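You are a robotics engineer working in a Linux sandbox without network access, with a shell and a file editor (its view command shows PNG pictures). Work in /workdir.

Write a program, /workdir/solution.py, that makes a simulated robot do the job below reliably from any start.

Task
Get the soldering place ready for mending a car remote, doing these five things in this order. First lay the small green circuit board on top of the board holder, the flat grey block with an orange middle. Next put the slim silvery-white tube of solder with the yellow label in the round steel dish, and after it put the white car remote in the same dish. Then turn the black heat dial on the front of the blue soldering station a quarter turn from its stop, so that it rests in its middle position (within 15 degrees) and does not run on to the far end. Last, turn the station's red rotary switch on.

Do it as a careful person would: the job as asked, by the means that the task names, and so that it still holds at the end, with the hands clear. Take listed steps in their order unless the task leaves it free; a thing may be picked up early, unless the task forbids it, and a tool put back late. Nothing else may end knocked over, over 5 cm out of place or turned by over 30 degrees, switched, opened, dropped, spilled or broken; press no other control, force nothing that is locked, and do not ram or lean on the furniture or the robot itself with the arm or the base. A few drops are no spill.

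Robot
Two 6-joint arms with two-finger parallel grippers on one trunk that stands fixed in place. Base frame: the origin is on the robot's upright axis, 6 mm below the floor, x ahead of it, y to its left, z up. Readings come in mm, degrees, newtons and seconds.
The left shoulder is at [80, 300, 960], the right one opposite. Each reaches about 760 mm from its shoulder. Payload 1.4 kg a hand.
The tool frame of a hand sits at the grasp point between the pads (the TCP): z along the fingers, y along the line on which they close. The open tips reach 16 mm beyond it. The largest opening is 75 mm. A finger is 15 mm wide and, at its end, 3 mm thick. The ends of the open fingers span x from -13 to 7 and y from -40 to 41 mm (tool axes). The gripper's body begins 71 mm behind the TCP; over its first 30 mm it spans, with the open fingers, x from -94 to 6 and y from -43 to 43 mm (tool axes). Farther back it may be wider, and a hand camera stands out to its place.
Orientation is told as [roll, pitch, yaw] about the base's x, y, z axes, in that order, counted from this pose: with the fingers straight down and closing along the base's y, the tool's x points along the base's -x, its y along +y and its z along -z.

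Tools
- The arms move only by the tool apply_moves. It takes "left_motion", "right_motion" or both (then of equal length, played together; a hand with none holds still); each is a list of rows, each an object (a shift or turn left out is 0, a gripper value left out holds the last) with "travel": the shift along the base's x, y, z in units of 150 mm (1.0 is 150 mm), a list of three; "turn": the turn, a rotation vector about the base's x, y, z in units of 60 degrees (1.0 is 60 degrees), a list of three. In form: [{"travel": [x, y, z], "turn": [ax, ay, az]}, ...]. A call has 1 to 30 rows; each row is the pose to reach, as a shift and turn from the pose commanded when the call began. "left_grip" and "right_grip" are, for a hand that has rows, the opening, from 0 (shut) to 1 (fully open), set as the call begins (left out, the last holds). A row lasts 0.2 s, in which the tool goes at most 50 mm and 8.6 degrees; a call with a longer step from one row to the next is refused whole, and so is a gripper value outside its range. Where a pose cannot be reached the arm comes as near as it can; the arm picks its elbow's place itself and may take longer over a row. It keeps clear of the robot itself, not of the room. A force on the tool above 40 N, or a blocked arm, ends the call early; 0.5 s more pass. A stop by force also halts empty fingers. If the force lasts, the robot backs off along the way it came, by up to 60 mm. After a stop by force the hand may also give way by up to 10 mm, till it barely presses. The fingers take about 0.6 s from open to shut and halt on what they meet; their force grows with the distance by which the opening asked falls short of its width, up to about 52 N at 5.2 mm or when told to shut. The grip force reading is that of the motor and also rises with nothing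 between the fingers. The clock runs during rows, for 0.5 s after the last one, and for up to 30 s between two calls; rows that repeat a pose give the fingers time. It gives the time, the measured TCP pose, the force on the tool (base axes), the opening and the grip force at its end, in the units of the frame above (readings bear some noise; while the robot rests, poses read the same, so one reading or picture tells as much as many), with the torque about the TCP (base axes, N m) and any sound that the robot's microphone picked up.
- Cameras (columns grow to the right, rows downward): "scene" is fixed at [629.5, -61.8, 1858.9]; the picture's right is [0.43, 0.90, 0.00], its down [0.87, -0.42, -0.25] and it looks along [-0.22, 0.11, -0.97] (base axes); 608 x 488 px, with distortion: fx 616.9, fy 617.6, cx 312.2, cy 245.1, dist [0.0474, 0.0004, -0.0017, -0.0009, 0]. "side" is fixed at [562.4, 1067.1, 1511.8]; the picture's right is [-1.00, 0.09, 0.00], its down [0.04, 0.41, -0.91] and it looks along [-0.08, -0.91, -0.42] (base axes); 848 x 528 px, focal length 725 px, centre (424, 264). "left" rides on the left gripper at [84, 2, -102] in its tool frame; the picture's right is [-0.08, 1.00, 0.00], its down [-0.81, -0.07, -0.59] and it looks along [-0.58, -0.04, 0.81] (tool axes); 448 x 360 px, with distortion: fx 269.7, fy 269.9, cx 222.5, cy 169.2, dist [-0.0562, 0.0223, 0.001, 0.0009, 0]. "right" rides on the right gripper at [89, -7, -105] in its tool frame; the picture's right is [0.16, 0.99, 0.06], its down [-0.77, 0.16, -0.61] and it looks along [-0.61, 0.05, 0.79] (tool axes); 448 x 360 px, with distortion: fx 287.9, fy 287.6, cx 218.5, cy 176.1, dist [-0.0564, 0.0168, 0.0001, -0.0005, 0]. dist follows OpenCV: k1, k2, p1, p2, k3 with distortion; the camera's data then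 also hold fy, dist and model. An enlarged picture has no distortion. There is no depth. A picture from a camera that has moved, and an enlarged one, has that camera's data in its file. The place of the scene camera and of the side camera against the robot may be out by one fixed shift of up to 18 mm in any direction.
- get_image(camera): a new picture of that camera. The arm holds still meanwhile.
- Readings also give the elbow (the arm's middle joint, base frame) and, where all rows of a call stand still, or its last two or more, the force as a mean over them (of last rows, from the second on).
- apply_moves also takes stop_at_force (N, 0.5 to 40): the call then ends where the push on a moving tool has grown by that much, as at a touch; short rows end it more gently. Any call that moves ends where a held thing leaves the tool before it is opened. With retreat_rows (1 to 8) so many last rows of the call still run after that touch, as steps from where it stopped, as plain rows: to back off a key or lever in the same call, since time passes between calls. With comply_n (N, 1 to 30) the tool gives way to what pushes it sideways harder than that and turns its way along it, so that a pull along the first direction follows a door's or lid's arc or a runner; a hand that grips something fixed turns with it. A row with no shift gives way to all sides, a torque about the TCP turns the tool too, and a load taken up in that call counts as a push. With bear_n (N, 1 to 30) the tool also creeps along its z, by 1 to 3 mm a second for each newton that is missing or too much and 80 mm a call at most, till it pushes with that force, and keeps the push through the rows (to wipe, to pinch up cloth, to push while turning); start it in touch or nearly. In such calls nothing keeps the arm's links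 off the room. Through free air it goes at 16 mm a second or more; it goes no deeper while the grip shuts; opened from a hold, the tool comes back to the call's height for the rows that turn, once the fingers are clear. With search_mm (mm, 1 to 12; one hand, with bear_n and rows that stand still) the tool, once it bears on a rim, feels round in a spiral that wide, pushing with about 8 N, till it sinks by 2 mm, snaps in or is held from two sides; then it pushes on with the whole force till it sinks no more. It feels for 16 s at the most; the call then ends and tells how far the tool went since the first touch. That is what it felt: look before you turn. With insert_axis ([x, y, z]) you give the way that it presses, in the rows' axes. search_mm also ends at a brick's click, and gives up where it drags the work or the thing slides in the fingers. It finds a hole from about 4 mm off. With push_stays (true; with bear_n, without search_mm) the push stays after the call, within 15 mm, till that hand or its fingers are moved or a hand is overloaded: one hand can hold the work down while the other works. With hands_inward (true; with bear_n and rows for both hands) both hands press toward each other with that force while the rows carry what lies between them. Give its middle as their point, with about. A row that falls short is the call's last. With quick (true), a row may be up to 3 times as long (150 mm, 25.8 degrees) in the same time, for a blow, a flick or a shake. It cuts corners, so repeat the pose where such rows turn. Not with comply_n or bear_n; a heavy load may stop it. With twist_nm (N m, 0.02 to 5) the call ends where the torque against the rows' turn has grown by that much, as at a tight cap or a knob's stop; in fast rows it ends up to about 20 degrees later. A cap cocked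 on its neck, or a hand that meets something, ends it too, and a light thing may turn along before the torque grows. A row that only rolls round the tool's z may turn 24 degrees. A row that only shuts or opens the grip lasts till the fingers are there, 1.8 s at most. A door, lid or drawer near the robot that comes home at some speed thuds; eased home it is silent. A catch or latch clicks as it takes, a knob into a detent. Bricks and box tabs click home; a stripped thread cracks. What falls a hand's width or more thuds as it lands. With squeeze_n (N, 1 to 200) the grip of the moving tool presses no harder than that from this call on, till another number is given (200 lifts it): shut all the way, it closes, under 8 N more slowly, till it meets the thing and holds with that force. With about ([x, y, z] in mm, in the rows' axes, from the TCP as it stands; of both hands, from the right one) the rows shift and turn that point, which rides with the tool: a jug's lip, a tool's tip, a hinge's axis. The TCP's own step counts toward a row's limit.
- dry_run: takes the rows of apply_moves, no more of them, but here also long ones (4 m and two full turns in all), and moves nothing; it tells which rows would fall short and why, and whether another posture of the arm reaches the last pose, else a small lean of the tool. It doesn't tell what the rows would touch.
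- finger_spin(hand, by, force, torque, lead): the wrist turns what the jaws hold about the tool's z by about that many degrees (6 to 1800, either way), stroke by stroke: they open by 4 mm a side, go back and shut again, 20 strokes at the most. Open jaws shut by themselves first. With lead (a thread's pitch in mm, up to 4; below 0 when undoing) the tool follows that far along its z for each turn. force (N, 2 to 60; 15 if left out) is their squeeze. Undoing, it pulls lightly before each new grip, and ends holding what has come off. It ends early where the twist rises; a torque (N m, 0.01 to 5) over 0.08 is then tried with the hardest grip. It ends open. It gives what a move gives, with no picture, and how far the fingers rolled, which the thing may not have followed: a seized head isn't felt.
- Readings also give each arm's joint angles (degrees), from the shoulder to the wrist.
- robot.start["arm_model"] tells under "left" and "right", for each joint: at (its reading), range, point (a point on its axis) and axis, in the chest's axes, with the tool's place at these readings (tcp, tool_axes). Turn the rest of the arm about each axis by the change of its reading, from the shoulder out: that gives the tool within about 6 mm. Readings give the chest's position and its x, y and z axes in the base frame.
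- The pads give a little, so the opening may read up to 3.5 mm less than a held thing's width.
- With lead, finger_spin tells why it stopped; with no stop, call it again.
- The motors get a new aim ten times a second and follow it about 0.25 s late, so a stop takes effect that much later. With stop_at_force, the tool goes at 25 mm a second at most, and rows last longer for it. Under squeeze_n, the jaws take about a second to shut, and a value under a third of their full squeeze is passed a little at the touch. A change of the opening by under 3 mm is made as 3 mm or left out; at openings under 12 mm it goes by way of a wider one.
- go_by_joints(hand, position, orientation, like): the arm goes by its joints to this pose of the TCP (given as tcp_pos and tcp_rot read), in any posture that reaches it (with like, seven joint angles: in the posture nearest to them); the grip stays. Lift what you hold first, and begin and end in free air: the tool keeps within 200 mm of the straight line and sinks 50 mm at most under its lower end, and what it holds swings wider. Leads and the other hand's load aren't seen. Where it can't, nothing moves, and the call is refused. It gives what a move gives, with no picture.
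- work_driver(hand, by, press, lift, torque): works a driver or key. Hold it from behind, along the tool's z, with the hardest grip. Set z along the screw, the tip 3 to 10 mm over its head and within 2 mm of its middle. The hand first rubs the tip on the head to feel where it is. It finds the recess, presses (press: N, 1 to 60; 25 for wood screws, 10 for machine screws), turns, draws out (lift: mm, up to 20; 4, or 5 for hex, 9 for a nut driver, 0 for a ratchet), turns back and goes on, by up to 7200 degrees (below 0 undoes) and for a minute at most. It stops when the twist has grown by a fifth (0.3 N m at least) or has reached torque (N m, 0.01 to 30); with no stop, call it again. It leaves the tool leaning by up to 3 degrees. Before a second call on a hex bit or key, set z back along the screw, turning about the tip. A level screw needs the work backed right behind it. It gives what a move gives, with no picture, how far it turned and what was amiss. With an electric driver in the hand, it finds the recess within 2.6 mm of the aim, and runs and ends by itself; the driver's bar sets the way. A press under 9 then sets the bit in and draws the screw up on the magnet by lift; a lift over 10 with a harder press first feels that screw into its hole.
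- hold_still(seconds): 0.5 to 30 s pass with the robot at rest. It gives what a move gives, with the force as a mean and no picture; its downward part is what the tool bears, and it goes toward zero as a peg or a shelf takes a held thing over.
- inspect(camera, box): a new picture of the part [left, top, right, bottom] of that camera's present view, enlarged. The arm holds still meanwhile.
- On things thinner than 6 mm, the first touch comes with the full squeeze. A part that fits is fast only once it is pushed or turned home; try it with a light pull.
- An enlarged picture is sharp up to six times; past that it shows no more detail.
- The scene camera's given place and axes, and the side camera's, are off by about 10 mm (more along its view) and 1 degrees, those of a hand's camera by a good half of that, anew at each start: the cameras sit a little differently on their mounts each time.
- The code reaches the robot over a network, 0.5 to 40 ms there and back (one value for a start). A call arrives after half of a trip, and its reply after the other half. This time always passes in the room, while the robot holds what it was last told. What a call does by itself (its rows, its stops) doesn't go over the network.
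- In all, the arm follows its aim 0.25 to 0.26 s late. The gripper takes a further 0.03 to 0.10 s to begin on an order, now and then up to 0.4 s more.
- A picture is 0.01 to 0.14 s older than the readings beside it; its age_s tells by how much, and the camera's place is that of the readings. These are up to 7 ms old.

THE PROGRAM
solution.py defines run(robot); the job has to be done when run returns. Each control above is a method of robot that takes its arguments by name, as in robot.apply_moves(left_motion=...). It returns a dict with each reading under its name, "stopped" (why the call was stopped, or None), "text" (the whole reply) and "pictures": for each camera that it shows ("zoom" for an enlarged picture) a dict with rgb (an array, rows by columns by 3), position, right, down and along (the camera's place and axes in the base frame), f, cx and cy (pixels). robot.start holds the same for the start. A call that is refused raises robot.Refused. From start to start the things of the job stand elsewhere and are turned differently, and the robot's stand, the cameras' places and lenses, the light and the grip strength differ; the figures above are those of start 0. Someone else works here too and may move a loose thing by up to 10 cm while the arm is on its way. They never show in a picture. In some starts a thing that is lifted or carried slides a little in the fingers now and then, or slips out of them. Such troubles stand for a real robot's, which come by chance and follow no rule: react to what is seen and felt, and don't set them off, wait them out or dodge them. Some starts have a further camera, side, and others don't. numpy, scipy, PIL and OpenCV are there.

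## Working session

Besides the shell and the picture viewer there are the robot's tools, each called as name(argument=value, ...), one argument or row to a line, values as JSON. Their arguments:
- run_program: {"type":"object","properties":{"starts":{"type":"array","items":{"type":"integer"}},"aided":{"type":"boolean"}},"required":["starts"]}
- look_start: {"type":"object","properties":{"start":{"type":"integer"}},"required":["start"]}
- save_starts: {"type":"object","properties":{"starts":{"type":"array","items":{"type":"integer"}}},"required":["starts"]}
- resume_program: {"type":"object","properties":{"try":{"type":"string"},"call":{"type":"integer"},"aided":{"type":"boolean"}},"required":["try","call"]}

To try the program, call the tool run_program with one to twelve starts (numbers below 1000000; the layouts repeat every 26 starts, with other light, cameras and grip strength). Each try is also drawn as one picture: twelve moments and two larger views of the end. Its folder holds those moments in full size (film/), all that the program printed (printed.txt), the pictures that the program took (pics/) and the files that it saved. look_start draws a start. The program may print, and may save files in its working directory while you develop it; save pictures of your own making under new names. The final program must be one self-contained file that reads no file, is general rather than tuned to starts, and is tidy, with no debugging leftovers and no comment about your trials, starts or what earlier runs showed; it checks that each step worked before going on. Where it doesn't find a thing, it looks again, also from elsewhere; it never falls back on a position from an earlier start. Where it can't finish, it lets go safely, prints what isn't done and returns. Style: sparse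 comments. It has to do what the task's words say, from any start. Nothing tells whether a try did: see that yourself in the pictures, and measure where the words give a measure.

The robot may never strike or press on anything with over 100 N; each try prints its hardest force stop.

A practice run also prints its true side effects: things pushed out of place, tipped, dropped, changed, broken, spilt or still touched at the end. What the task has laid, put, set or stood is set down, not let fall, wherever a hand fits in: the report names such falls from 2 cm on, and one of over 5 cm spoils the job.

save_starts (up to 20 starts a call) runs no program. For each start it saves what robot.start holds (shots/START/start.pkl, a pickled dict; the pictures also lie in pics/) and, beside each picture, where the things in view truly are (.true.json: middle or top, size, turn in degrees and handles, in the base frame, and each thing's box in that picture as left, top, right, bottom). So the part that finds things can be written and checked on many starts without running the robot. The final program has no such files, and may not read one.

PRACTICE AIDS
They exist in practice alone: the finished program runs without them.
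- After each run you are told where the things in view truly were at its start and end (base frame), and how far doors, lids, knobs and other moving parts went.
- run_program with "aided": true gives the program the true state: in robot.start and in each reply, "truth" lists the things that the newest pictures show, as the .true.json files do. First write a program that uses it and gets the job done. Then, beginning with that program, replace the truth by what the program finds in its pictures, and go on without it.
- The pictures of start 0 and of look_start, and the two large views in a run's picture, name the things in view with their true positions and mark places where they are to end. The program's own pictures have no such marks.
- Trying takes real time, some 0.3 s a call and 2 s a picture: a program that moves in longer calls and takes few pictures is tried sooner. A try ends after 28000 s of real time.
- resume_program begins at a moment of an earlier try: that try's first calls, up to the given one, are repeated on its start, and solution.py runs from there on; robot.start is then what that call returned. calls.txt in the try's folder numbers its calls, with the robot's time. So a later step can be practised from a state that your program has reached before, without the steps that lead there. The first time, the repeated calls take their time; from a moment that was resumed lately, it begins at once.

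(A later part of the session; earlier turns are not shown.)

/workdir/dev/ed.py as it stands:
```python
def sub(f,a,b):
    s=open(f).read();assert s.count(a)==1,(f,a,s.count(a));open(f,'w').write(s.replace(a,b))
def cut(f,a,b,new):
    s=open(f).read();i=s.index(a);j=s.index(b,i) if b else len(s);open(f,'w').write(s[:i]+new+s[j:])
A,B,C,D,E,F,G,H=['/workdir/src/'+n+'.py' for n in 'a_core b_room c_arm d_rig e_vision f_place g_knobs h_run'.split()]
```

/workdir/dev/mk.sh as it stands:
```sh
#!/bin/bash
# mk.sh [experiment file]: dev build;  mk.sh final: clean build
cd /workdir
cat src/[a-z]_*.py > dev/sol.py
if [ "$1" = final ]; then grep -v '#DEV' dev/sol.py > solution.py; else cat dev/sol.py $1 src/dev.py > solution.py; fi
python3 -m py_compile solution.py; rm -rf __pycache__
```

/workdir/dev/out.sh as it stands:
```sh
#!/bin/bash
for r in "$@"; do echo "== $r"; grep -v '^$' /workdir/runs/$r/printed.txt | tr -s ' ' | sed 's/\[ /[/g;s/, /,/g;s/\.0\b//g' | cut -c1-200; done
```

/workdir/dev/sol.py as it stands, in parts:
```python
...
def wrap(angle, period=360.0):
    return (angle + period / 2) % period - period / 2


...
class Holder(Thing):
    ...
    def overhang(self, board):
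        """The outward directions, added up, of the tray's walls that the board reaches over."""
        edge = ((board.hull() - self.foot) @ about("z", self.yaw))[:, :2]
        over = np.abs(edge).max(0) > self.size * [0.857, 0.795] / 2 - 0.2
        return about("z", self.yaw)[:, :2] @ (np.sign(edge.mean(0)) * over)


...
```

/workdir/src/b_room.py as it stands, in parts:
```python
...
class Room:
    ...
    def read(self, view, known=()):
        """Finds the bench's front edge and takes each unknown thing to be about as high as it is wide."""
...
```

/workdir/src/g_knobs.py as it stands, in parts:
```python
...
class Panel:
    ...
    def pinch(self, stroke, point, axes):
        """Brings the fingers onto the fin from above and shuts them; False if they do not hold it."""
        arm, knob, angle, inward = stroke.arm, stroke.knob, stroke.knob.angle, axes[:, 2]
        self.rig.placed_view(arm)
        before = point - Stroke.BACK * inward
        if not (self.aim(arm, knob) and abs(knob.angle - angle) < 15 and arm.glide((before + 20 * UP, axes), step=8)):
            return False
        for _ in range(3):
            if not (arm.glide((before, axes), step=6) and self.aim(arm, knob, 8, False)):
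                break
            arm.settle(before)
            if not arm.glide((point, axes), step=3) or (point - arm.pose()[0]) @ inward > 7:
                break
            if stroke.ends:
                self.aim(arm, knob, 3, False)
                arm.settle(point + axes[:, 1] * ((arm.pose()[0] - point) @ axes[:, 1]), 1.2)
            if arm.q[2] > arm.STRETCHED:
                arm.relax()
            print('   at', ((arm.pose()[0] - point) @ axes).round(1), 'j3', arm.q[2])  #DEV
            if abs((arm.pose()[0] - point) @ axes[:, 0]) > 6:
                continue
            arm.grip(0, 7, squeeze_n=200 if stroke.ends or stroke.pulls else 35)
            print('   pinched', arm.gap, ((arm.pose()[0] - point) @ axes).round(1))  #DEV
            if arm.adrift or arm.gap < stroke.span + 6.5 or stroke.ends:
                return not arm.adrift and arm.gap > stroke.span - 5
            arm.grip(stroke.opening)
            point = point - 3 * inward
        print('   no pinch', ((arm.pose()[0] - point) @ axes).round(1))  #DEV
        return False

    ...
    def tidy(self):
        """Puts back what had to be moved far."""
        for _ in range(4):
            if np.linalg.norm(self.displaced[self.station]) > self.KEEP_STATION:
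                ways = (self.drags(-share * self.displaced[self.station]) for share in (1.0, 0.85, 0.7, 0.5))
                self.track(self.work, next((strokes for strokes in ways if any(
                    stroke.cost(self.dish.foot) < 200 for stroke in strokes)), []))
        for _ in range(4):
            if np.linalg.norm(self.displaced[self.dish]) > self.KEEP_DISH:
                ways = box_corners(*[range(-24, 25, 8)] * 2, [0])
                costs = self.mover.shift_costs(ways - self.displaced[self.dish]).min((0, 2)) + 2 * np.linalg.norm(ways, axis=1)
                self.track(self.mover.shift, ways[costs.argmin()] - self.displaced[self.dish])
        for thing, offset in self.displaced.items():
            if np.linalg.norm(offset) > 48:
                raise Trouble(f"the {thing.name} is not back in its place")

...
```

run_program(
  starts=[123,136,142,151,168,175,114],
  aided=true,
)

```text
start 123: the program ran to its end; ended at 183 s after 106 calls; force stops 0; side effects: none; picture: runs/035_start123/film.png
truly, at the start (base frame, mm): remote circuit board middle [597.0, -178.0, 910.0], turned -4.0 degrees; board holder middle [596.0, -281.0, 919.0], turned 121.0 degrees; solder dispenser middle [589.0, -45.0, 916.0], turned -32.0 degrees; steel parts dish middle [568.0, 152.0, 931.0], turned 65.0 degrees; car remote middle [498.0, -41.0, 915.0], turned -41.0 degrees; soldering heat dial middle [801.0, 82.0, 938.0], turned to 0.0 degrees (shut 0.0, open 180.0); soldering station switch middle [804.0, 25.0, 938.0], turned to 0.0 degrees (shut 0.0, open 90.0); grimy lock cylinder middle [509.0, 398.0, 924.0], turned 7.0 degrees; service bench pliers drawer middle [649.0, -347.0, 797.0], slid to 0.0 (shut 0.0, open 320.0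); grimy lock cylinder middle [611.0, 365.0, 924.0], turned 79.0 degrees; service bench drivers drawer middle [608.0, 397.0, 797.0], slid to 0.0 (shut 0.0, open 320.0); ultrasonic start key middle [582.0, 513.0, 978.0], slid to -0.0 (shut 0.0, open 3.0); iron rest middle [766.0, -188.0, 937.0], turned -87.0 degrees; soldering iron middle [767.0, -203.0, 957.0], turned -87.0 degrees
truly, at the end (base frame, mm): remote circuit board middle [599.0, -280.0, 929.0], turned -60.0 degrees; board holder middle [598.0, -280.0, 919.0], turned 121.0 degrees; solder dispenser middle [589.0, -45.0, 916.0], turned -32.0 degrees; steel parts dish middle [568.0, 152.0, 931.0], turned 65.0 degrees; car remote middle [498.0, -41.0, 915.0], turned -41.0 degrees; soldering heat dial middle [801.0, 82.0, 938.0], turned to 0.0 degrees (shut 0.0, open 180.0); soldering station switch middle [804.0, 25.0, 938.0], turned to 0.0 degrees (shut 0.0, open 90.0); grimy lock cylinder middle [509.0, 398.0, 924.0], turned 7.0 degrees; ultrasonic start key middle [582.0, 513.0, 978.0], slid to -0.0 (shut 0.0, open 3.0); sponge middle [503.0, 759.0, 924.0]; grimy lock cylinder middle [611.0, 365.0, 924.0], turned 79.0 degrees
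truly, parts that move: soldering heat dial turns from 0 (shut) to 180 (open) degrees: 0 at the start, 0 to 0 on the way, 0 at the end; soldering station switch turns from 0 (shut) to 90 (open) degrees: 0 at the start, 0 to 0 on the way, 0 at the end; service bench pliers drawer slides from 0 (shut) to 320 (open) mm: 0 at the start, 0 to 0 on the way, 0 at the end; service bench drivers drawer slides from 0 (shut) to 320 (open) mm: 0 at the start, 0 to 0 on the way, 0 at the end; ultrasonic start key slides from 0 (shut) to 3 (open) mm: -0 at the start, -0 to -0 on the way, -0 at the end; ultrasonic cleaner lid turns from 0 (shut) to 95 (open) degrees: -0 at the start, -0 to -0 on the way, -0 at the end

start 136: the program ran to its end; ended at 214 s after 136 calls; force stops 0; side effects: none; picture: runs/035_start136/film.png
truly, at the start (base frame, mm): remote circuit board middle [513.0, -200.0, 894.0], turned -52.0 degrees; board holder middle [462.0, -349.0, 904.0], turned -133.0 degrees; solder dispenser middle [539.0, -101.0, 901.0], turned -1.0 degrees; steel parts dish middle [452.0, 51.0, 915.0], turned 153.0 degrees; car remote middle [412.0, -116.0, 899.0], turned 29.0 degrees; soldering heat dial middle [724.0, 19.0, 923.0], turned to 0.0 degrees (shut 0.0, open 180.0); soldering station switch middle [721.0, -39.0, 923.0], turned to 0.0 degrees (shut 0.0, open 90.0); grimy lock cylinder middle [528.0, 342.0, 909.0], turned 17.0 degrees; grimy lock cylinder middle [560.0, 233.0, 909.0], turned 83.0 degrees; service bench pliers drawer middle [526.0, -391.0, 782.0], slid to 0.0 (shut 0.0, open 320.0); service bench drivers drawer middle [567.0, 353.0, 782.0], slid to 0.0 (shut 0.0, open 320.0); iron rest middle [660.0, -246.0, 922.0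], turned -93.0 degrees; soldering iron middle [659.0, -261.0, 942.0], turned -93.0 degrees; soldering iron lead middle [606.0, 8.0, 900.0]
truly, at the end (base frame, mm): remote circuit board middle [463.0, -351.0, 914.0], turned 47.0 degrees; board holder middle [462.0, -350.0, 904.0], turned -133.0 degrees; solder dispenser middle [539.0, -101.0, 901.0], turned -1.0 degrees; steel parts dish middle [452.0, 51.0, 915.0], turned 153.0 degrees; car remote middle [412.0, -116.0, 899.0], turned 29.0 degrees; soldering heat dial middle [724.0, 19.0, 923.0], turned to 0.0 degrees (shut 0.0, open 180.0); soldering station switch middle [721.0, -39.0, 923.0], turned to 0.0 degrees (shut 0.0, open 90.0); grimy lock cylinder middle [528.0, 342.0, 909.0], turned 17.0 degrees; service bench pliers drawer middle [526.0, -391.0, 782.0], slid to 0.0 (shut 0.0, open 320.0); drill press guard middle [533.0, -805.0, 998.0], turned to 0.0 degrees (shut 0.0, open 110.0); grimy lock cylinder middle [560.0, 233.0, 909.0], turned 83.0 degrees
truly, parts that move: soldering heat dial turns from 0 (shut) to 180 (open) degrees: 0 at the start, 0 to 0 on the way, 0 at the end; soldering station switch turns from 0 (shut) to 90 (open) degrees: 0 at the start, 0 to 0 on the way, 0 at the end; service bench pliers drawer slides from 0 (shut) to 320 (open) mm: 0 at the start, 0 to 0 on the way, 0 at the end; service bench drivers drawer slides from 0 (shut) to 320 (open) mm: 0 at the start, 0 to 0 on the way, 0 at the end; ultrasonic cleaner lid turns from 0 (shut) to 95 (open) degrees: -0 at the start, -0 to -0 on the way, -0 at the end; drill press guard turns from 0 (shut) to 110 (open) degrees: 0 at the start, 0 to 0 on the way, 0 at the end; ultrasonic start key slides from 0 (shut) to 3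 (open) mm: -0 at the start, -0 to -0 on the way, -0 at the end

start 142: the program ran to its end; ended at 195 s after 119 calls; force stops 0; side effects: none; picture: runs/035_start142/film.png
truly, at the start (base frame, mm): remote circuit board middle [427.0, -289.0, 897.0], turned -165.0 degrees; board holder middle [514.0, -408.0, 907.0], turned 68.0 degrees; solder dispenser middle [575.0, -215.0, 904.0], turned -75.0 degrees; steel parts dish middle [558.0, -30.0, 917.0], turned -100.0 degrees; car remote middle [422.0, 90.0, 902.0], turned 0.0 degrees; soldering heat dial middle [731.0, -8.0, 926.0], turned to 0.0 degrees (shut 0.0, open 180.0); soldering station switch middle [728.0, -66.0, 926.0], turned to 0.0 degrees (shut 0.0, open 90.0); service bench drivers drawer middle [573.0, 325.0, 785.0], slid to 0.0 (shut 0.0, open 320.0); service bench pliers drawer middle [534.0, -419.0, 785.0], slid to 0.0 (shut 0.0, open 320.0); drill press guard middle [542.0, -833.0, 1001.0], turned to 0.0 degrees (shut 0.0, open 110.0); soldering iron lead middle [613.0, -21.0, 903.0]
truly, at the end (base frame, mm): remote circuit board middle [515.0, -408.0, 917.0], turned 69.0 degrees; board holder middle [514.0, -407.0, 907.0], turned 68.0 degrees; solder dispenser middle [575.0, -215.0, 904.0], turned -75.0 degrees; steel parts dish middle [558.0, -30.0, 917.0], turned -100.0 degrees; car remote middle [422.0, 90.0, 902.0], turned 0.0 degrees; soldering heat dial middle [731.0, -8.0, 926.0], turned to 0.0 degrees (shut 0.0, open 180.0); soldering station switch middle [728.0, -66.0, 926.0], turned to 0.0 degrees (shut 0.0, open 90.0); service bench pliers drawer middle [534.0, -419.0, 785.0], slid to 0.0 (shut 0.0, open 320.0)
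truly, parts that move: soldering heat dial turns from 0 (shut) to 180 (open) degrees: 0 at the start, 0 to 0 on the way, 0 at the end; soldering station switch turns from 0 (shut) to 90 (open) degrees: 0 at the start, 0 to 0 on the way, 0 at the end; service bench drivers drawer slides from 0 (shut) to 320 (open) mm: 0 at the start, 0 to 0 on the way, 0 at the end; service bench pliers drawer slides from 0 (shut) to 320 (open) mm: 0 at the start, 0 to 0 on the way, 0 at the end; drill press guard turns from 0 (shut) to 110 (open) degrees: 0 at the start, 0 to 0 on the way, 0 at the end; ultrasonic cleaner lid turns from 0 (shut) to 95 (open) degrees: -0 at the start, -0 to -0 on the way, -0 at the end; drill press chuck turns from 0 (shut) to 360 (open) degrees: 0 at the start, 0 to 0 on the way, 0 at the end; drill press switch turns from 0 (shut) to 90 (open) degrees: 0 at the start, 0 to 0 on the way, 0 at the end

start 151: the program ran to its end; ended at 203 s after 126 calls; force stops 0; side effects: none; picture: runs/035_start151/film.png
truly, at the start (base frame, mm): remote circuit board middle [456.0, -135.0, 892.0], turned 20.0 degrees; board holder middle [500.0, -230.0, 901.0], turned -85.0 degrees; solder dispenser middle [497.0, -44.0, 899.0], turned -41.0 degrees; steel parts dish middle [667.0, 201.0, 915.0], turned -73.0 degrees; car remote middle [469.0, 43.0, 898.0], turned 173.0 degrees; soldering heat dial middle [770.0, 112.0, 921.0], turned to 0.0 degrees (shut 0.0, open 180.0); soldering station switch middle [775.0, 54.0, 921.0], turned to 0.0 degrees (shut 0.0, open 90.0); grimy lock cylinder middle [522.0, 424.0, 907.0], turned -12.0 degrees; service bench pliers drawer middle [629.0, -322.0, 780.0], slid to 0.0 (shut 0.0,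 open 320.0); grimy lock cylinder middle [560.0, 353.0, 907.0], turned 19.0 degrees; service bench drivers drawer middle [569.0, 421.0, 780.0], slid to 0.0 (shut 0.0, open 320.0); ultrasonic start key middle [541.0, 537.0, 961.0], slid to -0.0 (shut 0.0, open 3.0); iron rest middle [742.0, -159.0, 920.0], turned -85.0 degrees; soldering iron middle [743.0, -174.0, 940.0], turned -85.0 degrees; soldering iron lead middle [656.0, 82.0, 898.0]
truly, at the end (base frame, mm): remote circuit board middle [500.0, -229.0, 911.0], turned -85.0 degrees; board holder middle [500.0, -229.0, 901.0], turned -85.0 degrees; solder dispenser middle [497.0, -44.0, 899.0], turned -41.0 degrees; steel parts dish middle [667.0, 201.0, 915.0], turned -73.0 degrees; car remote middle [469.0, 43.0, 898.0], turned 173.0 degrees; soldering heat dial middle [770.0, 112.0, 921.0], turned to 0.0 degrees (shut 0.0, open 180.0); soldering station switch middle [775.0, 54.0, 921.0], turned to 0.0 degrees (shut 0.0, open 90.0); ultrasonic start key middle [541.0, 537.0, 961.0], slid to -0.0 (shut 0.0, open 3.0); grimy lock cylinder middle [522.0, 424.0, 907.0], turned -12.0 degrees; sponge middle [455.0, 781.0, 907.0]; grimy lock cylinder middle [560.0, 353.0, 907.0], turned 19.0 degrees; ultrasonic cleaner lid middle [654.0, 606.0, 1045.0], turned to -0.0 degrees (shut 0.0, open 95.0); service bench drivers drawer middle [569.0, 421.0, 780.0], slid to 0.0 (shut 0.0, open 320.0)
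truly, parts that move: soldering heat dial turns from 0 (shut) to 180 (open) degrees: 0 at the start, 0 to 0 on the way, 0 at the end; soldering station switch turns from 0 (shut) to 90 (open) degrees: 0 at the start, 0 to 0 on the way, 0 at the end; service bench pliers drawer slides from 0 (shut) to 320 (open) mm: 0 at the start, 0 to 0 on the way, 0 at the end; service bench drivers drawer slides from 0 (shut) to 320 (open) mm: 0 at the start, 0 to 0 on the way, 0 at the end; ultrasonic start key slides from 0 (shut) to 3 (open) mm: -0 at the start, -0 to -0 on the way, -0 at the end; ultrasonic cleaner lid turns from 0 (shut) to 95 (open) degrees: -0 at the start, -0 to -0 on the way, -0 at the end

start 168: the program ran to its end; ended at 221 s after 139 calls; force stops 0; side effects: none; picture: runs/035_start168/film.png
truly, at the start (base frame, mm): remote circuit board middle [427.0, -289.0, 897.0], turned -165.0 degrees; board holder middle [514.0, -408.0, 907.0], turned 68.0 degrees; solder dispenser middle [575.0, -215.0, 904.0], turned -75.0 degrees; steel parts dish middle [558.0, -30.0, 917.0], turned -100.0 degrees; car remote middle [422.0, 90.0, 902.0], turned 0.0 degrees; soldering heat dial middle [731.0, -8.0, 926.0], turned to 0.0 degrees (shut 0.0, open 180.0); soldering station switch middle [728.0, -66.0, 926.0], turned to 0.0 degrees (shut 0.0, open 90.0); grimy lock cylinder middle [453.0, 299.0, 912.0], turned 30.0 degrees; grimy lock cylinder middle [583.0, 278.0, 912.0], turned 94.0 degrees; service bench drivers drawer middle [573.0, 325.0, 785.0], slid to 0.0 (shut 0.0, open 320.0); ultrasonic start key middle [560.0, 444.0, 966.0], slid to -0.0 (shut 0.0, open 3.0); service bench pliers drawer middle [534.0, -419.0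, 785.0], slid to 0.0 (shut 0.0, open 320.0); drill press guard middle [542.0, -833.0, 1001.0], turned to 0.0 degrees (shut 0.0, open 110.0); soldering iron lead middle [613.0, -21.0, 903.0]
truly, at the end (base frame, mm): remote circuit board middle [514.0, -406.0, 917.0], turned 67.0 degrees; board holder middle [515.0, -405.0, 907.0], turned 67.0 degrees; solder dispenser middle [575.0, -215.0, 904.0], turned -75.0 degrees; steel parts dish middle [558.0, -30.0, 917.0], turned -100.0 degrees; car remote middle [422.0, 90.0, 902.0], turned 0.0 degrees; soldering heat dial middle [731.0, -8.0, 926.0], turned to 0.0 degrees (shut 0.0, open 180.0); soldering station switch middle [728.0, -66.0, 926.0], turned to 0.0 degrees (shut 0.0, open 90.0); grimy lock cylinder middle [453.0, 299.0, 912.0], turned 30.0 degrees; ultrasonic start key middle [560.0, 444.0, 966.0], slid to -0.0 (shut 0.0, open 3.0); service bench pliers drawer middle [534.0, -419.0, 785.0], slid to 0.0 (shut 0.0, open 320.0); grimy lock cylinder middle [583.0, 278.0, 912.0], turned 94.0 degrees
truly, parts that move: soldering heat dial turns from 0 (shut) to 180 (open) degrees: 0 at the start, 0 to 0 on the way, 0 at the end; soldering station switch turns from 0 (shut) to 90 (open) degrees: 0 at the start, 0 to 0 on the way, 0 at the end; service bench drivers drawer slides from 0 (shut) to 320 (open) mm: 0 at the start, 0 to 0 on the way, 0 at the end; ultrasonic start key slides from 0 (shut) to 3 (open) mm: -0 at the start, -0 to -0 on the way, -0 at the end; service bench pliers drawer slides from 0 (shut) to 320 (open) mm: 0 at the start, 0 to 0 on the way, 0 at the end; drill press guard turns from 0 (shut) to 110 (open) degrees: 0 at the start, 0 to 0 on the way, 0 at the end; ultrasonic cleaner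 lid turns from 0 (shut) to 95 (open) degrees: -0 at the start, -0 to -0 on the way, -0 at the end; drill press chuck turns from 0 (shut) to 360 (open) degrees: 0 at the start, 0 to 0 on the way, 0 at the end

start 175: the program ran to its end; ended at 157 s after 91 calls; force stops 0; side effects: none; picture: runs/035_start175/film.png
truly, at the start (base frame, mm): remote circuit board middle [597.0, -178.0, 910.0], turned -4.0 degrees; board holder middle [596.0, -281.0, 919.0], turned 121.0 degrees; solder dispenser middle [589.0, -45.0, 916.0], turned -32.0 degrees; steel parts dish middle [568.0, 152.0, 931.0], turned 65.0 degrees; car remote middle [498.0, -41.0, 915.0], turned -41.0 degrees; soldering heat dial middle [801.0, 82.0, 938.0], turned to 0.0 degrees (shut 0.0, open 180.0); soldering station switch middle [804.0, 25.0, 938.0], turned to 0.0 degrees (shut 0.0, open 90.0); service bench pliers drawer middle [649.0, -347.0, 797.0], slid to 0.0 (shut 0.0, open 320.0); grimy lock cylinder middle [611.0, 365.0, 924.0], turned 79.0 degrees; service bench drivers drawer middle [608.0, 397.0, 797.0], slid to 0.0 (shut 0.0, open 320.0); iron rest middle [766.0, -188.0, 937.0], turned -87.0 degrees; soldering iron middle [767.0, -203.0, 957.0], turned -87.0 degrees
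truly, at the end (base frame, mm): remote circuit board middle [596.0, -282.0, 929.0], turned -60.0 degrees; board holder middle [596.0, -281.0, 919.0], turned 121.0 degrees; solder dispenser middle [589.0, -45.0, 916.0], turned -32.0 degrees; steel parts dish middle [568.0, 152.0, 931.0], turned 65.0 degrees; car remote middle [498.0, -41.0, 915.0], turned -41.0 degrees; soldering heat dial middle [801.0, 82.0, 938.0], turned to 0.0 degrees (shut 0.0, open 180.0); soldering station switch middle [804.0, 25.0, 938.0], turned to 0.0 degrees (shut 0.0, open 90.0); grimy lock cylinder middle [611.0, 365.0, 924.0], turned 79.0 degrees
truly, parts that move: soldering heat dial turns from 0 (shut) to 180 (open) degrees: 0 at the start, 0 to 0 on the way, 0 at the end; soldering station switch turns from 0 (shut) to 90 (open) degrees: 0 at the start, 0 to 0 on the way, 0 at the end; service bench pliers drawer slides from 0 (shut) to 320 (open) mm: 0 at the start, 0 to 0 on the way, 0 at the end; service bench drivers drawer slides from 0 (shut) to 320 (open) mm: 0 at the start, 0 to 0 on the way, 0 at the end; ultrasonic cleaner lid turns from 0 (shut) to 95 (open) degrees: -0 at the start, -0 to -0 on the way, -0 at the end; ultrasonic start key slides from 0 (shut) to 3 (open) mm: -0 at the start, -0 to -0 on the way, -0 at the end

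start 114: the program ran to its end; ended at 131 s after 76 calls; force stops 0; side effects: none; picture: runs/035_start114/film.png
truly, at the start (base frame, mm): remote circuit board middle [477.0, -20.0, 909.0], turned -83.0 degrees; board holder middle [633.0, -208.0, 919.0], turned -83.0 degrees; solder dispenser middle [669.0, 105.0, 916.0], turned -16.0 degrees; steel parts dish middle [658.0, 284.0, 931.0], turned -92.0 degrees; car remote middle [499.0, 102.0, 915.0], turned -37.0 degrees; soldering heat dial middle [798.0, 246.0, 938.0], turned to 0.0 degrees (shut 0.0, open 180.0); soldering station switch middle [802.0, 188.0, 938.0], turned to 0.0 degrees (shut 0.0, open 90.0); service bench pliers drawer middle [652.0, -186.0, 797.0], slid to 0.0 (shut 0.0, open 320.0); grimy lock cylinder middle [544.0, 465.0, 924.0], turned 70.0 degrees; grimy lock cylinder middle [512.0, 535.0, 924.0], turned 54.0 degrees; soldering iron lead middle [685.0, 222.0, 915.0]; service bench drivers drawer middle [601.0, 557.0, 797.0], slid to 0.0 (shut 0.0, open 320.0); drill press guard middle [710.0, -596.0, 1013.0], turned to 0.0 degrees (shut 0.0, open 110.0)
truly, at the end (base frame, mm): remote circuit board middle [634.0, -209.0, 929.0], turned -83.0 degrees; board holder middle [633.0, -208.0, 919.0], turned -83.0 degrees; solder dispenser middle [669.0, 105.0, 916.0], turned -16.0 degrees; steel parts dish middle [658.0, 284.0, 931.0], turned -92.0 degrees; car remote middle [499.0, 102.0, 915.0], turned -37.0 degrees; soldering heat dial middle [798.0, 246.0, 938.0], turned to 0.0 degrees (shut 0.0, open 180.0); soldering station switch middle [802.0, 188.0, 938.0], turned to 0.0 degrees (shut 0.0, open 90.0); grimy lock cylinder middle [512.0, 535.0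, 924.0], turned 54.0 degrees; grimy lock cylinder middle [544.0, 465.0, 924.0], turned 70.0 degrees
truly, parts that move: soldering heat dial turns from 0 (shut) to 180 (open) degrees: 0 at the start, 0 to 0 on the way, 0 at the end; soldering station switch turns from 0 (shut) to 90 (open) degrees: 0 at the start, 0 to 0 on the way, 0 at the end; service bench pliers drawer slides from 0 (shut) to 320 (open) mm: 0 at the start, 0 to 0 on the way, 0 at the end; service bench drivers drawer slides from 0 (shut) to 320 (open) mm: 0 at the start, 0 to 0 on the way, 0 at the end; drill press guard turns from 0 (shut) to 110 (open) degrees: 0 at the start, 0 to 0 on the way, 0 at the end; drill press chuck turns from 0 (shut) to 360 (open) degrees: 0 at the start, 0 to 0 on the way, 0 at the end; ultrasonic start key slides from 0 (shut) to 3 (open) mm: -0 at the start, -0 to -0 on the way, -0 at the end
```

```bash
cd /workdir && dev/out.sh $(ls runs | grep ^035) | grep -vE 'confirm|fit |^scene|checkpoint|^cpu|^left|^right|strayed|travel|carry|shut|plan'
```

```text
== 035_start114
offset 2.5 1.5 width 44 lean 42
 settle [0.9 -0.9 4.7]
 settle [0.9 -0.5 4.3]
 set down [-0.4 -1. -2.1] 42.9
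END [1.1 0.9 10. ] 0 [633,-208,919] 0.1
== 035_start123
offset -2.5 0 width 26 lean 48
 set down [-0.3 -0.7 -1.3] 24.8
 T [-4.6 -1.9 11. ] 4 [598,-280,919] -0.8
 drawn [6.6 0.8 1.5] [6.2 -0.5 1.7] 25.1
 seat [-1. -1. 0.] [-4.6 -1.7 0. ] [53.4 37.2] width 26 34 0.5
 T [0. 0. 10.] 0 [598,-280,919] -1.1
 seat [-1. 0. 0.] [-0.5 -0.5 0. ] [53.3 37.2] width 44 34.7 -0.59
END [0.5 0.9 10. ] 0 [598,-280,919] -1.2
== 035_start136
 settle [0.4 0.7 4. ]
offset 2.5 0 width 26 lean 24
 set down [1.1 -1. -0.3] 25
 T [-0.9 -2.1 11. ] 4 [462,-349,904] -0.3
 drawn [2.6 1.1 1.5] [3. 0.9 0.8] 25.2
 seat [-1. -1. 0.] [-0.6 -2.2 0. ] [52.1 38.9] width 26 34.3 -0.1
 T [-0.1 -1.4 10. ] 0 [462,-350,904] -0.2
 seat [-0. -1. 0.] [0. -2.4 0. ] [52.1 38.9] width 26 17.8 -0.1
 T [-0.1 -1.4 10. ] 0 [462,-350,904] -0.2
 seat [-0. -1. 0.] [0. -2.4 0. ] [52.1 38.9] width 26 18.7 -0.1
 T [-0.1 -1.4 10. ] 0 [462,-350,904] -0
 seat [-0. -1. 0.] [0.1 -2.6 0. ] [52.1 38.9] width 26 19 -0.1
END [-0.1 -1.4 10. ] 0 [462,-350,904] 0
== 035_start142
offset 2.5 0 width 44 lean 18
 set down [0.3 -0.1 -1.6] 42.9
 T [-1.2 -2.6 14. ] 0 [514,-408,907] -0.2
 drawn [1.2 4.8 1.5] [1.8 1.2 6.5] 43.4
 seat [-1. -1. 0.] [-2.3 -2.8 0. ] [53.9 36.8] width 44 52.4 -0.31
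 T [-2.4 -2. 12. ] 4 [514,-407,907] 1.4
 seat [-1. -1. 0.] [-2.6 -1.6 0. ] [53.9 36.8] width 44 37.7 -0.31
END [-0.6 -1.3 10. ] 0 [514,-407,907] 1.4
== 035_start151
offset -2.5 0 width 26 lean 6
 set down [0.1 -0.4 -2.2] 25
 T [-0.1 -1. 10. ] 0 [500,-230,901] -0.1
 seat [-0. -1. 0.] [-0.1 -0.8 0. ] [58.5 35.1] width 26 19 0
 T [0.1 1. 10. ] 0 [500,-229,901] 0.2
 seat [-0. 1. 0.] [-0.1 0.9 0. ] [58.5 35.2] width 26 17.8 0
 T [0.1 1. 10. ] 0 [500,-229,901] 0.2
 seat [0. 1. 0.] [-0.2 1.1 0. ] [58.5 35.2] width 26 19 0
END [0. 0. 10.] 0 [500,-229,901] -0.3
== 035_start168
offset 2.5 0 width 44 lean 18
 set down [0.1 0.6 -0.2] 42.8
 T [-0.2 -2.2 14. ] 0 [514,-408,907] 0.4
 drawn [0.7 5.1 1.5] [1.5 4.6 3.1] 43.2
 seat [-1. -1. 0.] [-1.5 -3.1 0. ] [53.7 36.8] width 44 52.2 -0.31
 T [0.2 2.2 12. ] 7 [514,-408,907] 1.3
 drawn [0.5 -4.3 1.5] [1.3 -4.1 0.3] 37.4
 seat [-1. 1. 0.] [-0.9 2.3 0. ] [53.6 36.9] width 44 46.4 -0.31
 T [0.6 1.3 10. ] 0 [514,-409,907] 0.2
 seat [1. 1. 0.] [0.8 1.5 0. ] [53.7 36.9] width 44 35.3 -0.31
 T [-0.4 0.9 10. ] 0 [514,-407,907] 0.2
 seat [-1. 1. 0.] [-0.9 1.5 0. ] [53.6 36.9] width 44 35.6 -0.31
END [-1.3 0.6 10. ] 0 [515,-405,907] 0.3
== 035_start175
offset -2.5 0 width 26 lean 48
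 set down [-1.2 -0.4 -2.5] 25
 T [-3.3 -1.5 11. ] 4 [596,-281,919] 0.6
 drawn [4.9 0.8 1.5] [4.6 -0.1 1.1] 25
 seat [-1. -1. 0.] [-2.9 -1.6 0. ] [52.9 37. ] width 26 33.9 0.5
END [0.9 -0.5 10. ] 0 [596,-281,919] -1.1
```

```bash
cd /workdir && python3 - <<'EOF'
exec(open('dev/ed.py').read())
sub(E,'/ 2 - 0.2\n','/ 2 - 0.15\n')
sub(F,'''        for _ in range(4):
            if abs(wrap(self.board.yaw''','''        for _ in range(3):
            if abs(wrap(self.board.yaw''')
for f in (A,B,C,D,E,F,G,H):
    s=open(f).read().strip('\n')+'\n'+('\n\n' if f!=H else '');open(f,'w').write(s)
EOF
cat src/g_knobs.py src/b_room.py
```

```text
# ---------------------------------------------------------------- working the knobs

NEAR_PANEL = [Station.name, Dish.name, Tube.name, Remote.name, "leads"]


def crowding(clear):
    return np.where(clear < 0, 1e4, 0.5 * np.maximum(11 - clear, 0) ** 2 + 30 * np.maximum(3 - clear, 0))


class Stroke:
    """The directions from which an arm can pinch a knob's fin while that goes through some angles and places.

    With an even quarter the fingers lie on the fin's faces, with an odd one on its ends.
    """

    HEADS, PITCHES = np.meshgrid(np.arange(-40, 41, 5.0), np.arange(10.5, 49, 1.5), indexing="ij")
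    SWAY = np.add.outer([2.0, 0, 2], [1.5, 0.5, 0, 0.5, 1.5])
    BACK, TILTS = 19.0, ((12, 34), (10, 28))

    def __init__(self, place, arm, knob, quarter, angles, offsets, unfinished):
        station = place.station
        self.arm, self.knob, self.dish, self.ends = arm, knob, place.dish, quarter % 2
        self.span = (knob.thickness, knob.length)[self.ends]
        self.opening = self.span + (12, 17)[self.ends]
        self.unfinished, self.way = unfinished, offsets[-1] - offsets[0]
        self.kind, self.pulls = (knob, arm, quarter, bool(self.way.any())), self.way[0] < 0
        self.sway = self.SWAY * (1e4 if self.way.any() else 1)
        fin = about("x", angles - 90 * quarter)[:, None, None]
        z = hand_axes(self.HEADS, 90 - self.PITCHES)[..., 2] + 0 * fin[..., 2]
        y = unit(unit(fin[..., 1] - z * np.sum(z * fin[..., 1], -1, keepdims=True)) + unit(np.cross(fin[..., 2], z)))
        x = np.cross(y, z)
        lead = (self.span / 2 + 2) * np.abs(y[..., :1]) + 6.5 * np.abs(x[..., :1])
        middle, deepest = ((4.5, 12.0), (9.0, 18.5))[self.ends]
        local = knob.middle + [middle - Knob.FRONT, 0, 0] + z * ((deepest - middle - lead) / z[..., :1] - TIP) + x
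        self.points = station.point(local) + offsets[:, None, None]
        self.axes = about("z", station.yaw) @ np.stack([x, y, z], -1)
        tilt, rake = np.degrees(np.arcsin([np.abs(y[..., 0]), -x[..., 0]]))
        tilt[0] += 8 * (not self.ends)
        easy_tilt, most_tilt = (6, 14.5) if self.pulls else self.TILTS[self.ends]
        self.usable = (tilt < most_tilt) & (rake > -25) & (rake < 43 - 18 * np.abs(x[..., 1]))
        self.usable &= arm.reaches(self.points, self.axes, 1, 2)
        points, axes = self.points[self.usable], self.axes[self.usable]
        middles, radii = arm.balls(points, axes, self.opening)
        middles, self.radii = middles[:, radii > 6], np.tile(radii[radii > 6], 2)
        self.middles = np.concatenate([middles, middles - self.BACK * axes[:, None, :, 2]], 1)
        above = self.middles[..., 2] - place.room.bench - self.radii
        clear = np.minimum(place.room.distance(self.middles, ["bench", *NEAR_PANEL]) - self.radii, 2.5 * above + 2)
        stretch = np.maximum(14 - inverse(arm.sign, points, axes)[1], 0)
        self.costs = (40 + 35 * self.pulls) * (np.maximum(tilt - easy_tilt, 0) / (most_tilt - easy_tilt)) ** 3 + 1e4 * ~self.usable
        self.costs += 0.05 * self.ends * np.maximum(np.abs(rake) - 10, 0) ** 2
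        self.costs[self.usable] += crowding(clear.min(1)) + 0.15 * stretch ** 2 + 2.5 * np.maximum(stretch - 7, 0) ** 2

    def totals(self, dish_foot):
        """The least cost of getting to each step in each direction."""
        off = self.middles - dish_foot
        clear = block_distance(np.hypot(off[..., 0], off[..., 1]) - self.dish.size[0] / 2, off[..., 2] - self.dish.height)
        totals = self.costs.copy()
        totals[self.usable] += crowding((clear - self.radii).min(1) - 1)
        for step in range(1, len(totals)):
            totals[step] += ndimage.grey_erosion(totals[step - 1], structure=-self.sway, mode="nearest")
        return totals + self.unfinished[:, None, None]

    def cost(self, dish_foot):
        return self.totals(dish_foot).min()

    def poses(self):
        totals = self.totals(self.dish.foot)
        steps = [np.unravel_index(totals.argmin(), totals.shape)]
        while steps[0][0]:
            step, head, pitch = steps[0]
            near = np.pad(totals[step - 1], ((1, 1), (2, 2)), constant_values=np.inf)[head:head + 3, pitch:pitch + 5]
            row, column = np.unravel_index((near + self.sway).argmin(), near.shape)
            steps.insert(0, (step - 1, head + row - 1, pitch + column - 2))
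        print('   stroke', self.arm.side, self.knob.name, 'ends' * self.ends, totals.min().round(), [(int(self.HEADS[s[1:]]), int(self.PITCHES[s[1:]])) for s in steps])  #DEV
        return [(self.points[step], self.axes[step]) for step in steps]


class Panel:
    """Turns the knobs. Where the hand does not fit in or reach, it first shifts the dish or draws the station nearer."""

    ON, LIMIT, KEEP_DISH, KEEP_STATION, SLEW = 90.0, 2000.0, 42.0, 32.0, 0.003

    def __init__(self, place):
        self.place, self.rig, self.station, self.dish = place, place.rig, place.station, place.dish
        self.displaced = {self.dish: np.zeros(3), self.station: np.zeros(3)}
        self.mover = Mover(place, place.dish)
        self.failures, self.depths, self.turned = Counter(), Counter(), 0.0

    def stroke(self, arm, knob, quarter, angles, offsets, unfinished):
        return Stroke(self.place, arm, knob, quarter, angles, offsets + self.depths[arm] * heading(self.station.yaw), unfinished)

    def feasible(self, strokes):
        return [stroke for stroke in strokes if stroke.cost(np.zeros(3)) < self.LIMIT]

    def turns(self, knob, offset):
        """Strokes that take a knob over the hump between two detents; the nearer to the next one, the better."""
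        strokes = []
        for (quarter, head_start), arm in itertools.product([(0, 8), (1, 0), (1, -9), (2, 8)], self.rig.arms):
            angles = np.linspace(knob.angle + head_start * np.sign(self.ON - knob.angle), self.ON, 11)
            short = np.abs(angles - self.ON) + min(head_start, 0)
            unfinished = np.where(short < 0.42 * abs(self.ON - knob.angle), 0.04 * short ** 2 - min(head_start, 0), 1e4)
            unfinished += (80 + unfinished) * self.failures[knob, arm, quarter, False]
            if abs(angles[0] - 90 * quarter) < 110:
                strokes.append(self.stroke(arm, knob, quarter, angles, offset[None], unfinished))
        return self.feasible(strokes)

    def drags(self, offset):
        strokes, offsets = [], np.linspace(0, 1, 4)[:, None] * offset
        for knob, quarter, arm in itertools.product(self.station.knobs, range(-1, 3), self.rig.arms):
            already_set = knob is self.station.dial and knob.angle > 45
            lever = self.station.point(knob.middle - [Knob.FRONT, 0, 0]) - self.station.point(Station.BODY.mean(0))
            askew = self.turned + self.SLEW * np.cross(lever, offset)[2]
            unfinished = np.r_[[1e4] * 3, 20 * already_set + 0.3 * askew ** 2 + 35 * self.failures[knob, arm, quarter, True] ** 2]
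            if abs(knob.angle - 90 * quarter) < 110:
                strokes.append(self.stroke(arm, knob, quarter, np.full(4, knob.angle), offsets, unfinished))
        return self.feasible(strokes)

    def plan_room(self):
        """The cheapest offsets of dish and station with which the knobs can be turned."""
        knobs = [knob for knob in self.station.knobs if knob.angle != self.ON]
        lengths, angles = np.r_[[[0, 0]], box_corners([20, 38, 60, 80, 100, 130], range(0, 360, 30))].T
        shifts = lengths[:, None] * heading(angles)
        must_return = np.linalg.norm(shifts + self.displaced[self.dish], axis=1) > self.KEEP_DISH - 3
        efforts = np.r_[0, (35 + 0.4 * lengths + 90 * must_return + 0.3 * self.mover.shift_costs(shifts).min((0, 2)))[1:]]
        best = self.LIMIT, None, None
        for distance, aside in [(0, 0), *itertools.product(range(20, 101, 10), (-15, 10))]:
            pull, effort = -distance * heading(aside), (45 + 1.2 * distance) * (distance > 0)
            if effort > best[0]:
                break
            if distance and self.place.room.distance(self.station.hull() + pull, ["bench", *NEAR_PANEL]).min() < 8:
                continue
            groups = [self.turns(knob, pull) for knob in knobs] + ([self.drags(pull)] if distance else [])
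            floors = [min((stroke.cost(np.zeros(3)) for stroke in group), default=np.inf) for group in groups]
            apart = self.place.aside(self.station, self.dish.foot + shifts - pull) - self.dish.size[0] / 2
            for k in np.argsort(efforts):
                total = effort + efforts[k] + sum(floors) + crowding(apart[k] - 8) * (distance + k > 0)
                for group, floor in zip(groups, floors):
                    if total < best[0]:
                        total += min(stroke.cost(self.dish.foot + shifts[k]) for stroke in group) - floor
                if total < best[0]:
                    best = total, shifts[k], pull
        print('room', *[v is not None and np.round(v) for v in best])  #DEV
        if best[1] is None:
            raise Trouble("no hand can get at the station's knobs")
        return best[1:]

    def track(self, action, *arguments):
        """Runs an action and notes how far it has displaced dish and station."""
        before, yaw = {thing: thing.hull().mean(0) for thing in self.displaced}, self.station.yaw
        action(*arguments)
        if self.dish not in self.place.survey(self.dish, self.station):
            self.place.seek(self.dish)
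        self.turned += self.station.yaw - yaw
        for thing in self.displaced:
            self.displaced[thing] += (thing.hull().mean(0) - before[thing]) * [1, 1, 0]
        print('   displaced', *[v[:2].round() for v in self.displaced.values()], self.station.origin.round(), round(self.station.yaw), [(t['now'], t['pivot'], round(bearing(t['axis']))) for n, t in self.rig.robot.truth.items() if n.endswith(('heat dial', 'station switch'))])  #DEV

    def aim(self, arm, knob, reach=12, anew=True):
        """Corrects the arm's calibration by where its camera sees a knob and, if asked, reads the knob's angle anew."""
        view = self.rig.hand_view(arm, self.station.point(knob.middle - [Knob.FRONT / 2, 0, 0]), 45)
        found = self.station.sight(view, knob, reach, anew)
        if found is not None:
            arm.shift, angle = arm.shift - found[0], found[1]
            knob.angle = 90.0 * round(angle / 90) if abs(wrap(angle, 90)) < 11 else angle
        return found is not None

    def pinch(self, stroke, point, axes):
        """Brings the fingers onto the fin from above and shuts them; False if they do not hold it."""
        arm, knob, angle, inward = stroke.arm, stroke.knob, stroke.knob.angle, axes[:, 2]
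        self.rig.placed_view(arm)
        before = point - Stroke.BACK * inward
        if not (self.aim(arm, knob) and abs(knob.angle - angle) < 15 and arm.glide((before + 20 * UP, axes), step=8)):
            return False
        for _ in range(3):
            if not (arm.glide((before, axes), step=6) and self.aim(arm, knob, 8, False)):
                break
            arm.settle(before)
            if not arm.glide((point, axes), step=3) or (point - arm.pose()[0]) @ inward > 7:
                break
            if stroke.ends:
                self.aim(arm, knob, 3, False)
                arm.settle(point + axes[:, 1] * ((arm.pose()[0] - point) @ axes[:, 1]), 1.2)
            if arm.q[2] > arm.STRETCHED:
                arm.relax()
            print('   at', ((arm.pose()[0] - point) @ axes).round(1), 'j3', arm.q[2])  #DEV
            if abs((arm.pose()[0] - point) @ axes[:, 0]) > 6:
                continue
            arm.grip(0, 7, squeeze_n=200 if stroke.ends or stroke.pulls else 35)
            print('   pinched', arm.gap, ((arm.pose()[0] - point) @ axes).round(1))  #DEV
            if arm.adrift or arm.gap < stroke.span + 6.5 or stroke.ends:
                return not arm.adrift and arm.gap > stroke.span - 5
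            arm.grip(stroke.opening)
            point = point - 3 * inward
        print('   no pinch', ((arm.pose()[0] - point) @ axes).round(1))  #DEV
        return False

    def work(self, strokes):
        """Runs the best of some strokes and reads the knob's angle after it."""
        stroke = min(strokes, key=lambda stroke: stroke.cost(self.dish.foot), default=None)
        if stroke is None or stroke.cost(self.dish.foot) > self.LIMIT:
            return
        arm, knob, ((point, axes), *poses) = stroke.arm, stroke.knob, stroke.poses()
        self.failures[stroke.kind] += 1
        if not arm.travel(self.place.room, point - 30 * axes[:, 2] + 40 * UP, axes, gap=stroke.opening):
            return
        if self.pinch(stroke, point, axes):
            start = arm.pose()[0]
            if not stroke.way.any():
                if stroke.ends:  # jaws that slipped off the ends and shut would throw the knob a detent too far
                    arm.grip(arm.gap - 4.5)
                arm.glide(*poses, step=6)
            elif arm.haul(stroke.way, 3.5 * stroke.pulls):
                self.station.origin = self.station.origin + (arm.pose()[0] - start) * [1, 1, 0]
                self.failures[stroke.kind] -= np.linalg.norm(arm.pose()[0] - start) > 10
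            print('   worked', arm.gap, (arm.pose()[0] - poses[-1][0]).round(1), turn_between(poses[-1][1], arm.pose()[1]).round(1))  #DEV
        if arm.gap < stroke.span - 5:  # shut on nothing: reach deeper next time
            self.depths[arm] = min(self.depths[arm] + 3, 6)
        arm.relax()
        arm.grip(stroke.opening + 4)
        point, axes = arm.pose()
        arm.glide((point - Stroke.BACK * axes[:, 2], axes), (point - 30 * axes[:, 2] + 30 * UP, axes), step=8)
        arm.grip(FULL_GAP)
        self.aim(arm, knob)

    def turn_on(self, knob):
        """Brings a knob to a quarter turn from its stop."""
        self.track(self.place.park)
        for tries_left in range(10, -1, -1):
            if knob.angle == self.ON:
                return
            if not tries_left:
                raise Trouble(f"the {knob.name} does not turn")
            shift, pull = self.plan_room()
            if shift.any():
                self.track(self.mover.shift, shift)
            else:
                self.track(self.work, self.drags(pull) if pull.any() else self.turns(knob, pull))

    def tidy(self):
        """Puts back what had to be moved far."""
        for _ in range(4):
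            if np.linalg.norm(self.displaced[self.station]) > self.KEEP_STATION:
                ways = (self.drags(-share * self.displaced[self.station]) for share in (1.0, 0.85, 0.7, 0.5))
                self.track(self.work, next((strokes for strokes in ways if any(
                    stroke.cost(self.dish.foot) < 200 for stroke in strokes)), []))
        for _ in range(4):
            if np.linalg.norm(self.displaced[self.dish]) > self.KEEP_DISH:
                ways = box_corners(*[range(-24, 25, 8)] * 2, [0])
                costs = self.mover.shift_costs(ways - self.displaced[self.dish]).min((0, 2)) + 2 * np.linalg.norm(ways, axis=1)
                self.track(self.mover.shift, ways[costs.argmin()] - self.displaced[self.dish])
        for thing, offset in self.displaced.items():
            if np.linalg.norm(offset) > 48:
                raise Trouble(f"the {thing.name} is not back in its place")

    def finish(self):
        """Tidies up; pushing the station back by a knob must not have turned that."""
        self.tidy()
        for knob in self.station.knobs:
            if knob.angle != self.ON:
                self.turn_on(knob)
                self.tidy()


# ---------------------------------------------------------------- clearance

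def finger_balls(gap):
    """Balls (x, y, z, radius in tool axes) that cover both fingers."""
    slices = [(14, -5, 4, 1.7, 3), (8, -9.5, 4, 2.3, 3), (0, -16, 3.5, 3, 4), (-9, -22, 3, 4, 4), (-19, -30, 2, 5.2, 4),
              (-32, -42, 0, 7.5, 4), (-50, -84, -4, 11, 6)]
    return np.array([[x, side * (gap / 2 + radius), z, radius] for z, low, high, radius, count in slices
                     for x in np.linspace(low, high, count) for side in (-1, 1)])


def body_balls(mount):
    """Balls that cover the gripper's plate, its motors and the camera on its rod."""
    camera = mount.place - 17 * mount.axes[:, 2]
    balls = [[x, y, -73, 10] for x in np.linspace(-87, -1, 5) for y in np.linspace(-34, 34, 4)]
    balls += [[-FINGER_OFFSET, 0, z, 30] for z in (-100, -125, -150, -175)] + [[-80, 0, -96, 16]]
    return np.array(balls + [[x, camera[1], camera[2], 7] for x in np.linspace(0, camera[0] - 20, 6)] + [[*camera, 16.5]])


class Room:
    """What stands on the bench, as named upright blocks: a map of distances to the ground plan, and a top."""

    CELL = 2.0
    CORNER, SHAPE = np.array([100.0, -760.0]), (450, 760)

    def __init__(self, bench):
        self.bench, self.blocks = bench, {}
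        self.front = np.zeros(2)

    def draw(self, outline):
        cells = np.round(8 * (outline[:, 1::-1] - self.CORNER[::-1]) / self.CELL).astype(np.int32)
        return cv2.fillConvexPoly(np.zeros(self.SHAPE, np.uint8), cv2.convexHull(cells), 1, shift=3) > 0

    def depth(self, mask):
        return self.CELL * np.minimum(cv2.distanceTransform(mask.astype(np.uint8), cv2.DIST_L2, 5), 1e3)

    def put(self, name, mask, top):
        self.blocks[name] = self.depth(~mask) - self.depth(mask), top

    def enter(self, thing):
        hull = thing.hull()
        self.put(thing.name, self.draw(hull), hull[:, 2].max())
        if thing.hollow:
            self.put(thing.name, self.draw(hull) & (self.blocks[thing.name][0] > -7), hull[:, 2].max())

    def read(self, view, known=()):
        """Finds the bench's front edge and takes each unknown thing to be about as high as it is wide."""
        layers = np.dstack([tones(view.rgb), view.wood]).astype(np.float32)
        layers, seen = view.plan(layers, np.r_[self.CORNER, self.bench], self.SHAPE, self.CELL)
        wood = seen & (layers[..., 3] > 0.5)
        top = largest(morph(morph(wood, cv2.MORPH_CLOSE, 3), cv2.MORPH_OPEN, 6))
        self.find_front(top)
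        dark = blur(layers[..., 0] * top, 70) / (blur(top, 70) + 1e-6) - layers[..., 0]
        yellow = blur(layers[..., 2] - layers[..., 1], 1.5)
        inland = self.inland(self.CORNER + self.CELL * np.moveaxis(np.indices(self.SHAPE), 0, -1))
        strange = seen & (inland > 16) & (~wood | (dark > 0.33) | (yellow > np.median(yellow[top]) + 0.08))
        unseen, vacant = ~seen & (inland > 70), inland > 0
        for thing in known:
            hull = thing.hull()
            height = np.ptp(hull[:, 2])
            self.enter(thing)
            strange &= ~morph(self.draw(view.on_level(view.project(hull), self.bench)), cv2.MORPH_DILATE, 3 + height / 8)
            unseen &= self.blocks[thing.name][0] > 2 * height
            vacant &= self.blocks[thing.name][0] > 100
        strange = morph(strange | unseen, cv2.MORPH_CLOSE, 6)
        for name, least, height in (("leads", 4, 5), ("small things", 22, 38), ("large things", 52, 70), ("machines", 120, 185)):
            if name == "machines":  # their polished walls mirror the wood
                strange |= vacant & (self.depth(self.depth(~strange) < 60) > 59)
            strange &= self.depth(self.depth(strange) < least / 2) < 0.7 * least
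            self.put(name, strange, self.bench + height)

    def find_front(self, top):
        columns = np.flatnonzero(top.any(0))
        x, y = (self.CORNER + self.CELL * np.c_[top.argmax(0)[columns], columns]).T
        lines = [np.polyfit(y[[i, j]], x[[i, j]], 1) for i, j in itertools.combinations(range(0, len(x), 25), 2)]
        self.front = max(lines, key=lambda line: np.sum(np.abs(np.polyval(line, y) - x) < 4) * (abs(line[0]) < 0.4))

    def inland(self, points):
        return points[..., 0] - np.polyval(self.front, points[..., 1])

    def distance(self, points, without=()):
        nearest = np.full(points.shape[:-1], 1e3) if "bench" in without else points[..., 2] - self.bench
        cells = np.round((points[..., :2] - self.CORNER) / self.CELL).astype(int)
        cells = np.ravel_multi_index((cells[..., 0], cells[..., 1]), self.SHAPE, mode="clip")
        for name, (distances, top) in self.blocks.items():
            if name not in without:
                nearest = np.minimum(nearest, block_distance(distances.ravel()[cells], points[..., 2] - top))
        return nearest

    def clearance(self, arm, point, axes, gap, touching=(), without=()):
        """The hand's least distance from the room; fingers and load may meet the blocks named in touching."""
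        middles, radii = arm.balls(point, axes, gap)
        fine = radii < 6
        return np.minimum((self.distance(middles[..., fine, :], (*touching, *without)) - radii[fine]).min(-1),
                          (self.distance(middles[..., ~fine, :], without) - radii[~fine]).min(-1))


def block_distance(aside, above):
    return np.where((aside > 0) & (above > 0), np.hypot(aside, above), np.maximum(aside, above))
```

```bash
cd /workdir && dev/mk.sh && (cd dev && timeout 500 python3 smoke.py 4 2>&1 | tail -4); dev/mk.sh final; python3 -m pyflakes solution.py 2>&1 | head; grep -n 'DEV\|truth\|pickle\|open(' solution.py; grep -n 'print(' solution.py; wc solution.py; awk 'length>135' solution.py | wc -l; awk '{if(length>m)m=length}END{print m}' solution.py
python3 - <<'EOF'
import re,ast,collections
s=open('/workdir/solution.py').read();t=ast.parse(s)
words=collections.Counter(re.findall(r'[A-Za-z_]\w*',s))
names=set()
for n in ast.walk(t):
    if isinstance(n,(ast.FunctionDef,ast.ClassDef)): names.add(n.name)
    if isinstance(n,ast.Name) and isinstance(n.ctx,ast.Store): names.add(n.id)
    if isinstance(n,ast.Attribute) and isinstance(n.ctx,ast.Store): names.add(n.attr)
print([n for n in names if words[n]<2])
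for f in ast.walk(t):
    if isinstance(f,ast.FunctionDef):
        st={n.id for n in ast.walk(f) if isinstance(n,ast.Name) and isinstance(n.ctx,ast.Store)}|{a.arg for a in f.args.args}
        ld={n.id for n in ast.walk(f) if isinstance(n,ast.Name) and isinstance(n.ctx,ast.Load)}
        u=st-ld-{'_','self'}
        if u: print(f.name,u)
print(re.findall(r'\n{4,}',s))
EOF
```

```text
      haul [ 68. -39.   0.] [ 0. -0.  0.] 4.0
      haul [ 90. -52.   0.] [ 0. -0.  0.] 4.0
      haul [113. -65.   0.] [ 0. -0.  0.] 4.0
   displaced [0. 0.] [0. 0.] [742.  25. 934.] -1 []
python3.13: No module named pyflakes
1839:            print("Gave up:", trouble)
1855:            print("Not done:", ", ".join(name for name, *_ in steps[done:]))
 1858 10837 94539 solution.py
1
139
['shows']
fit {'sized'}
[]
```

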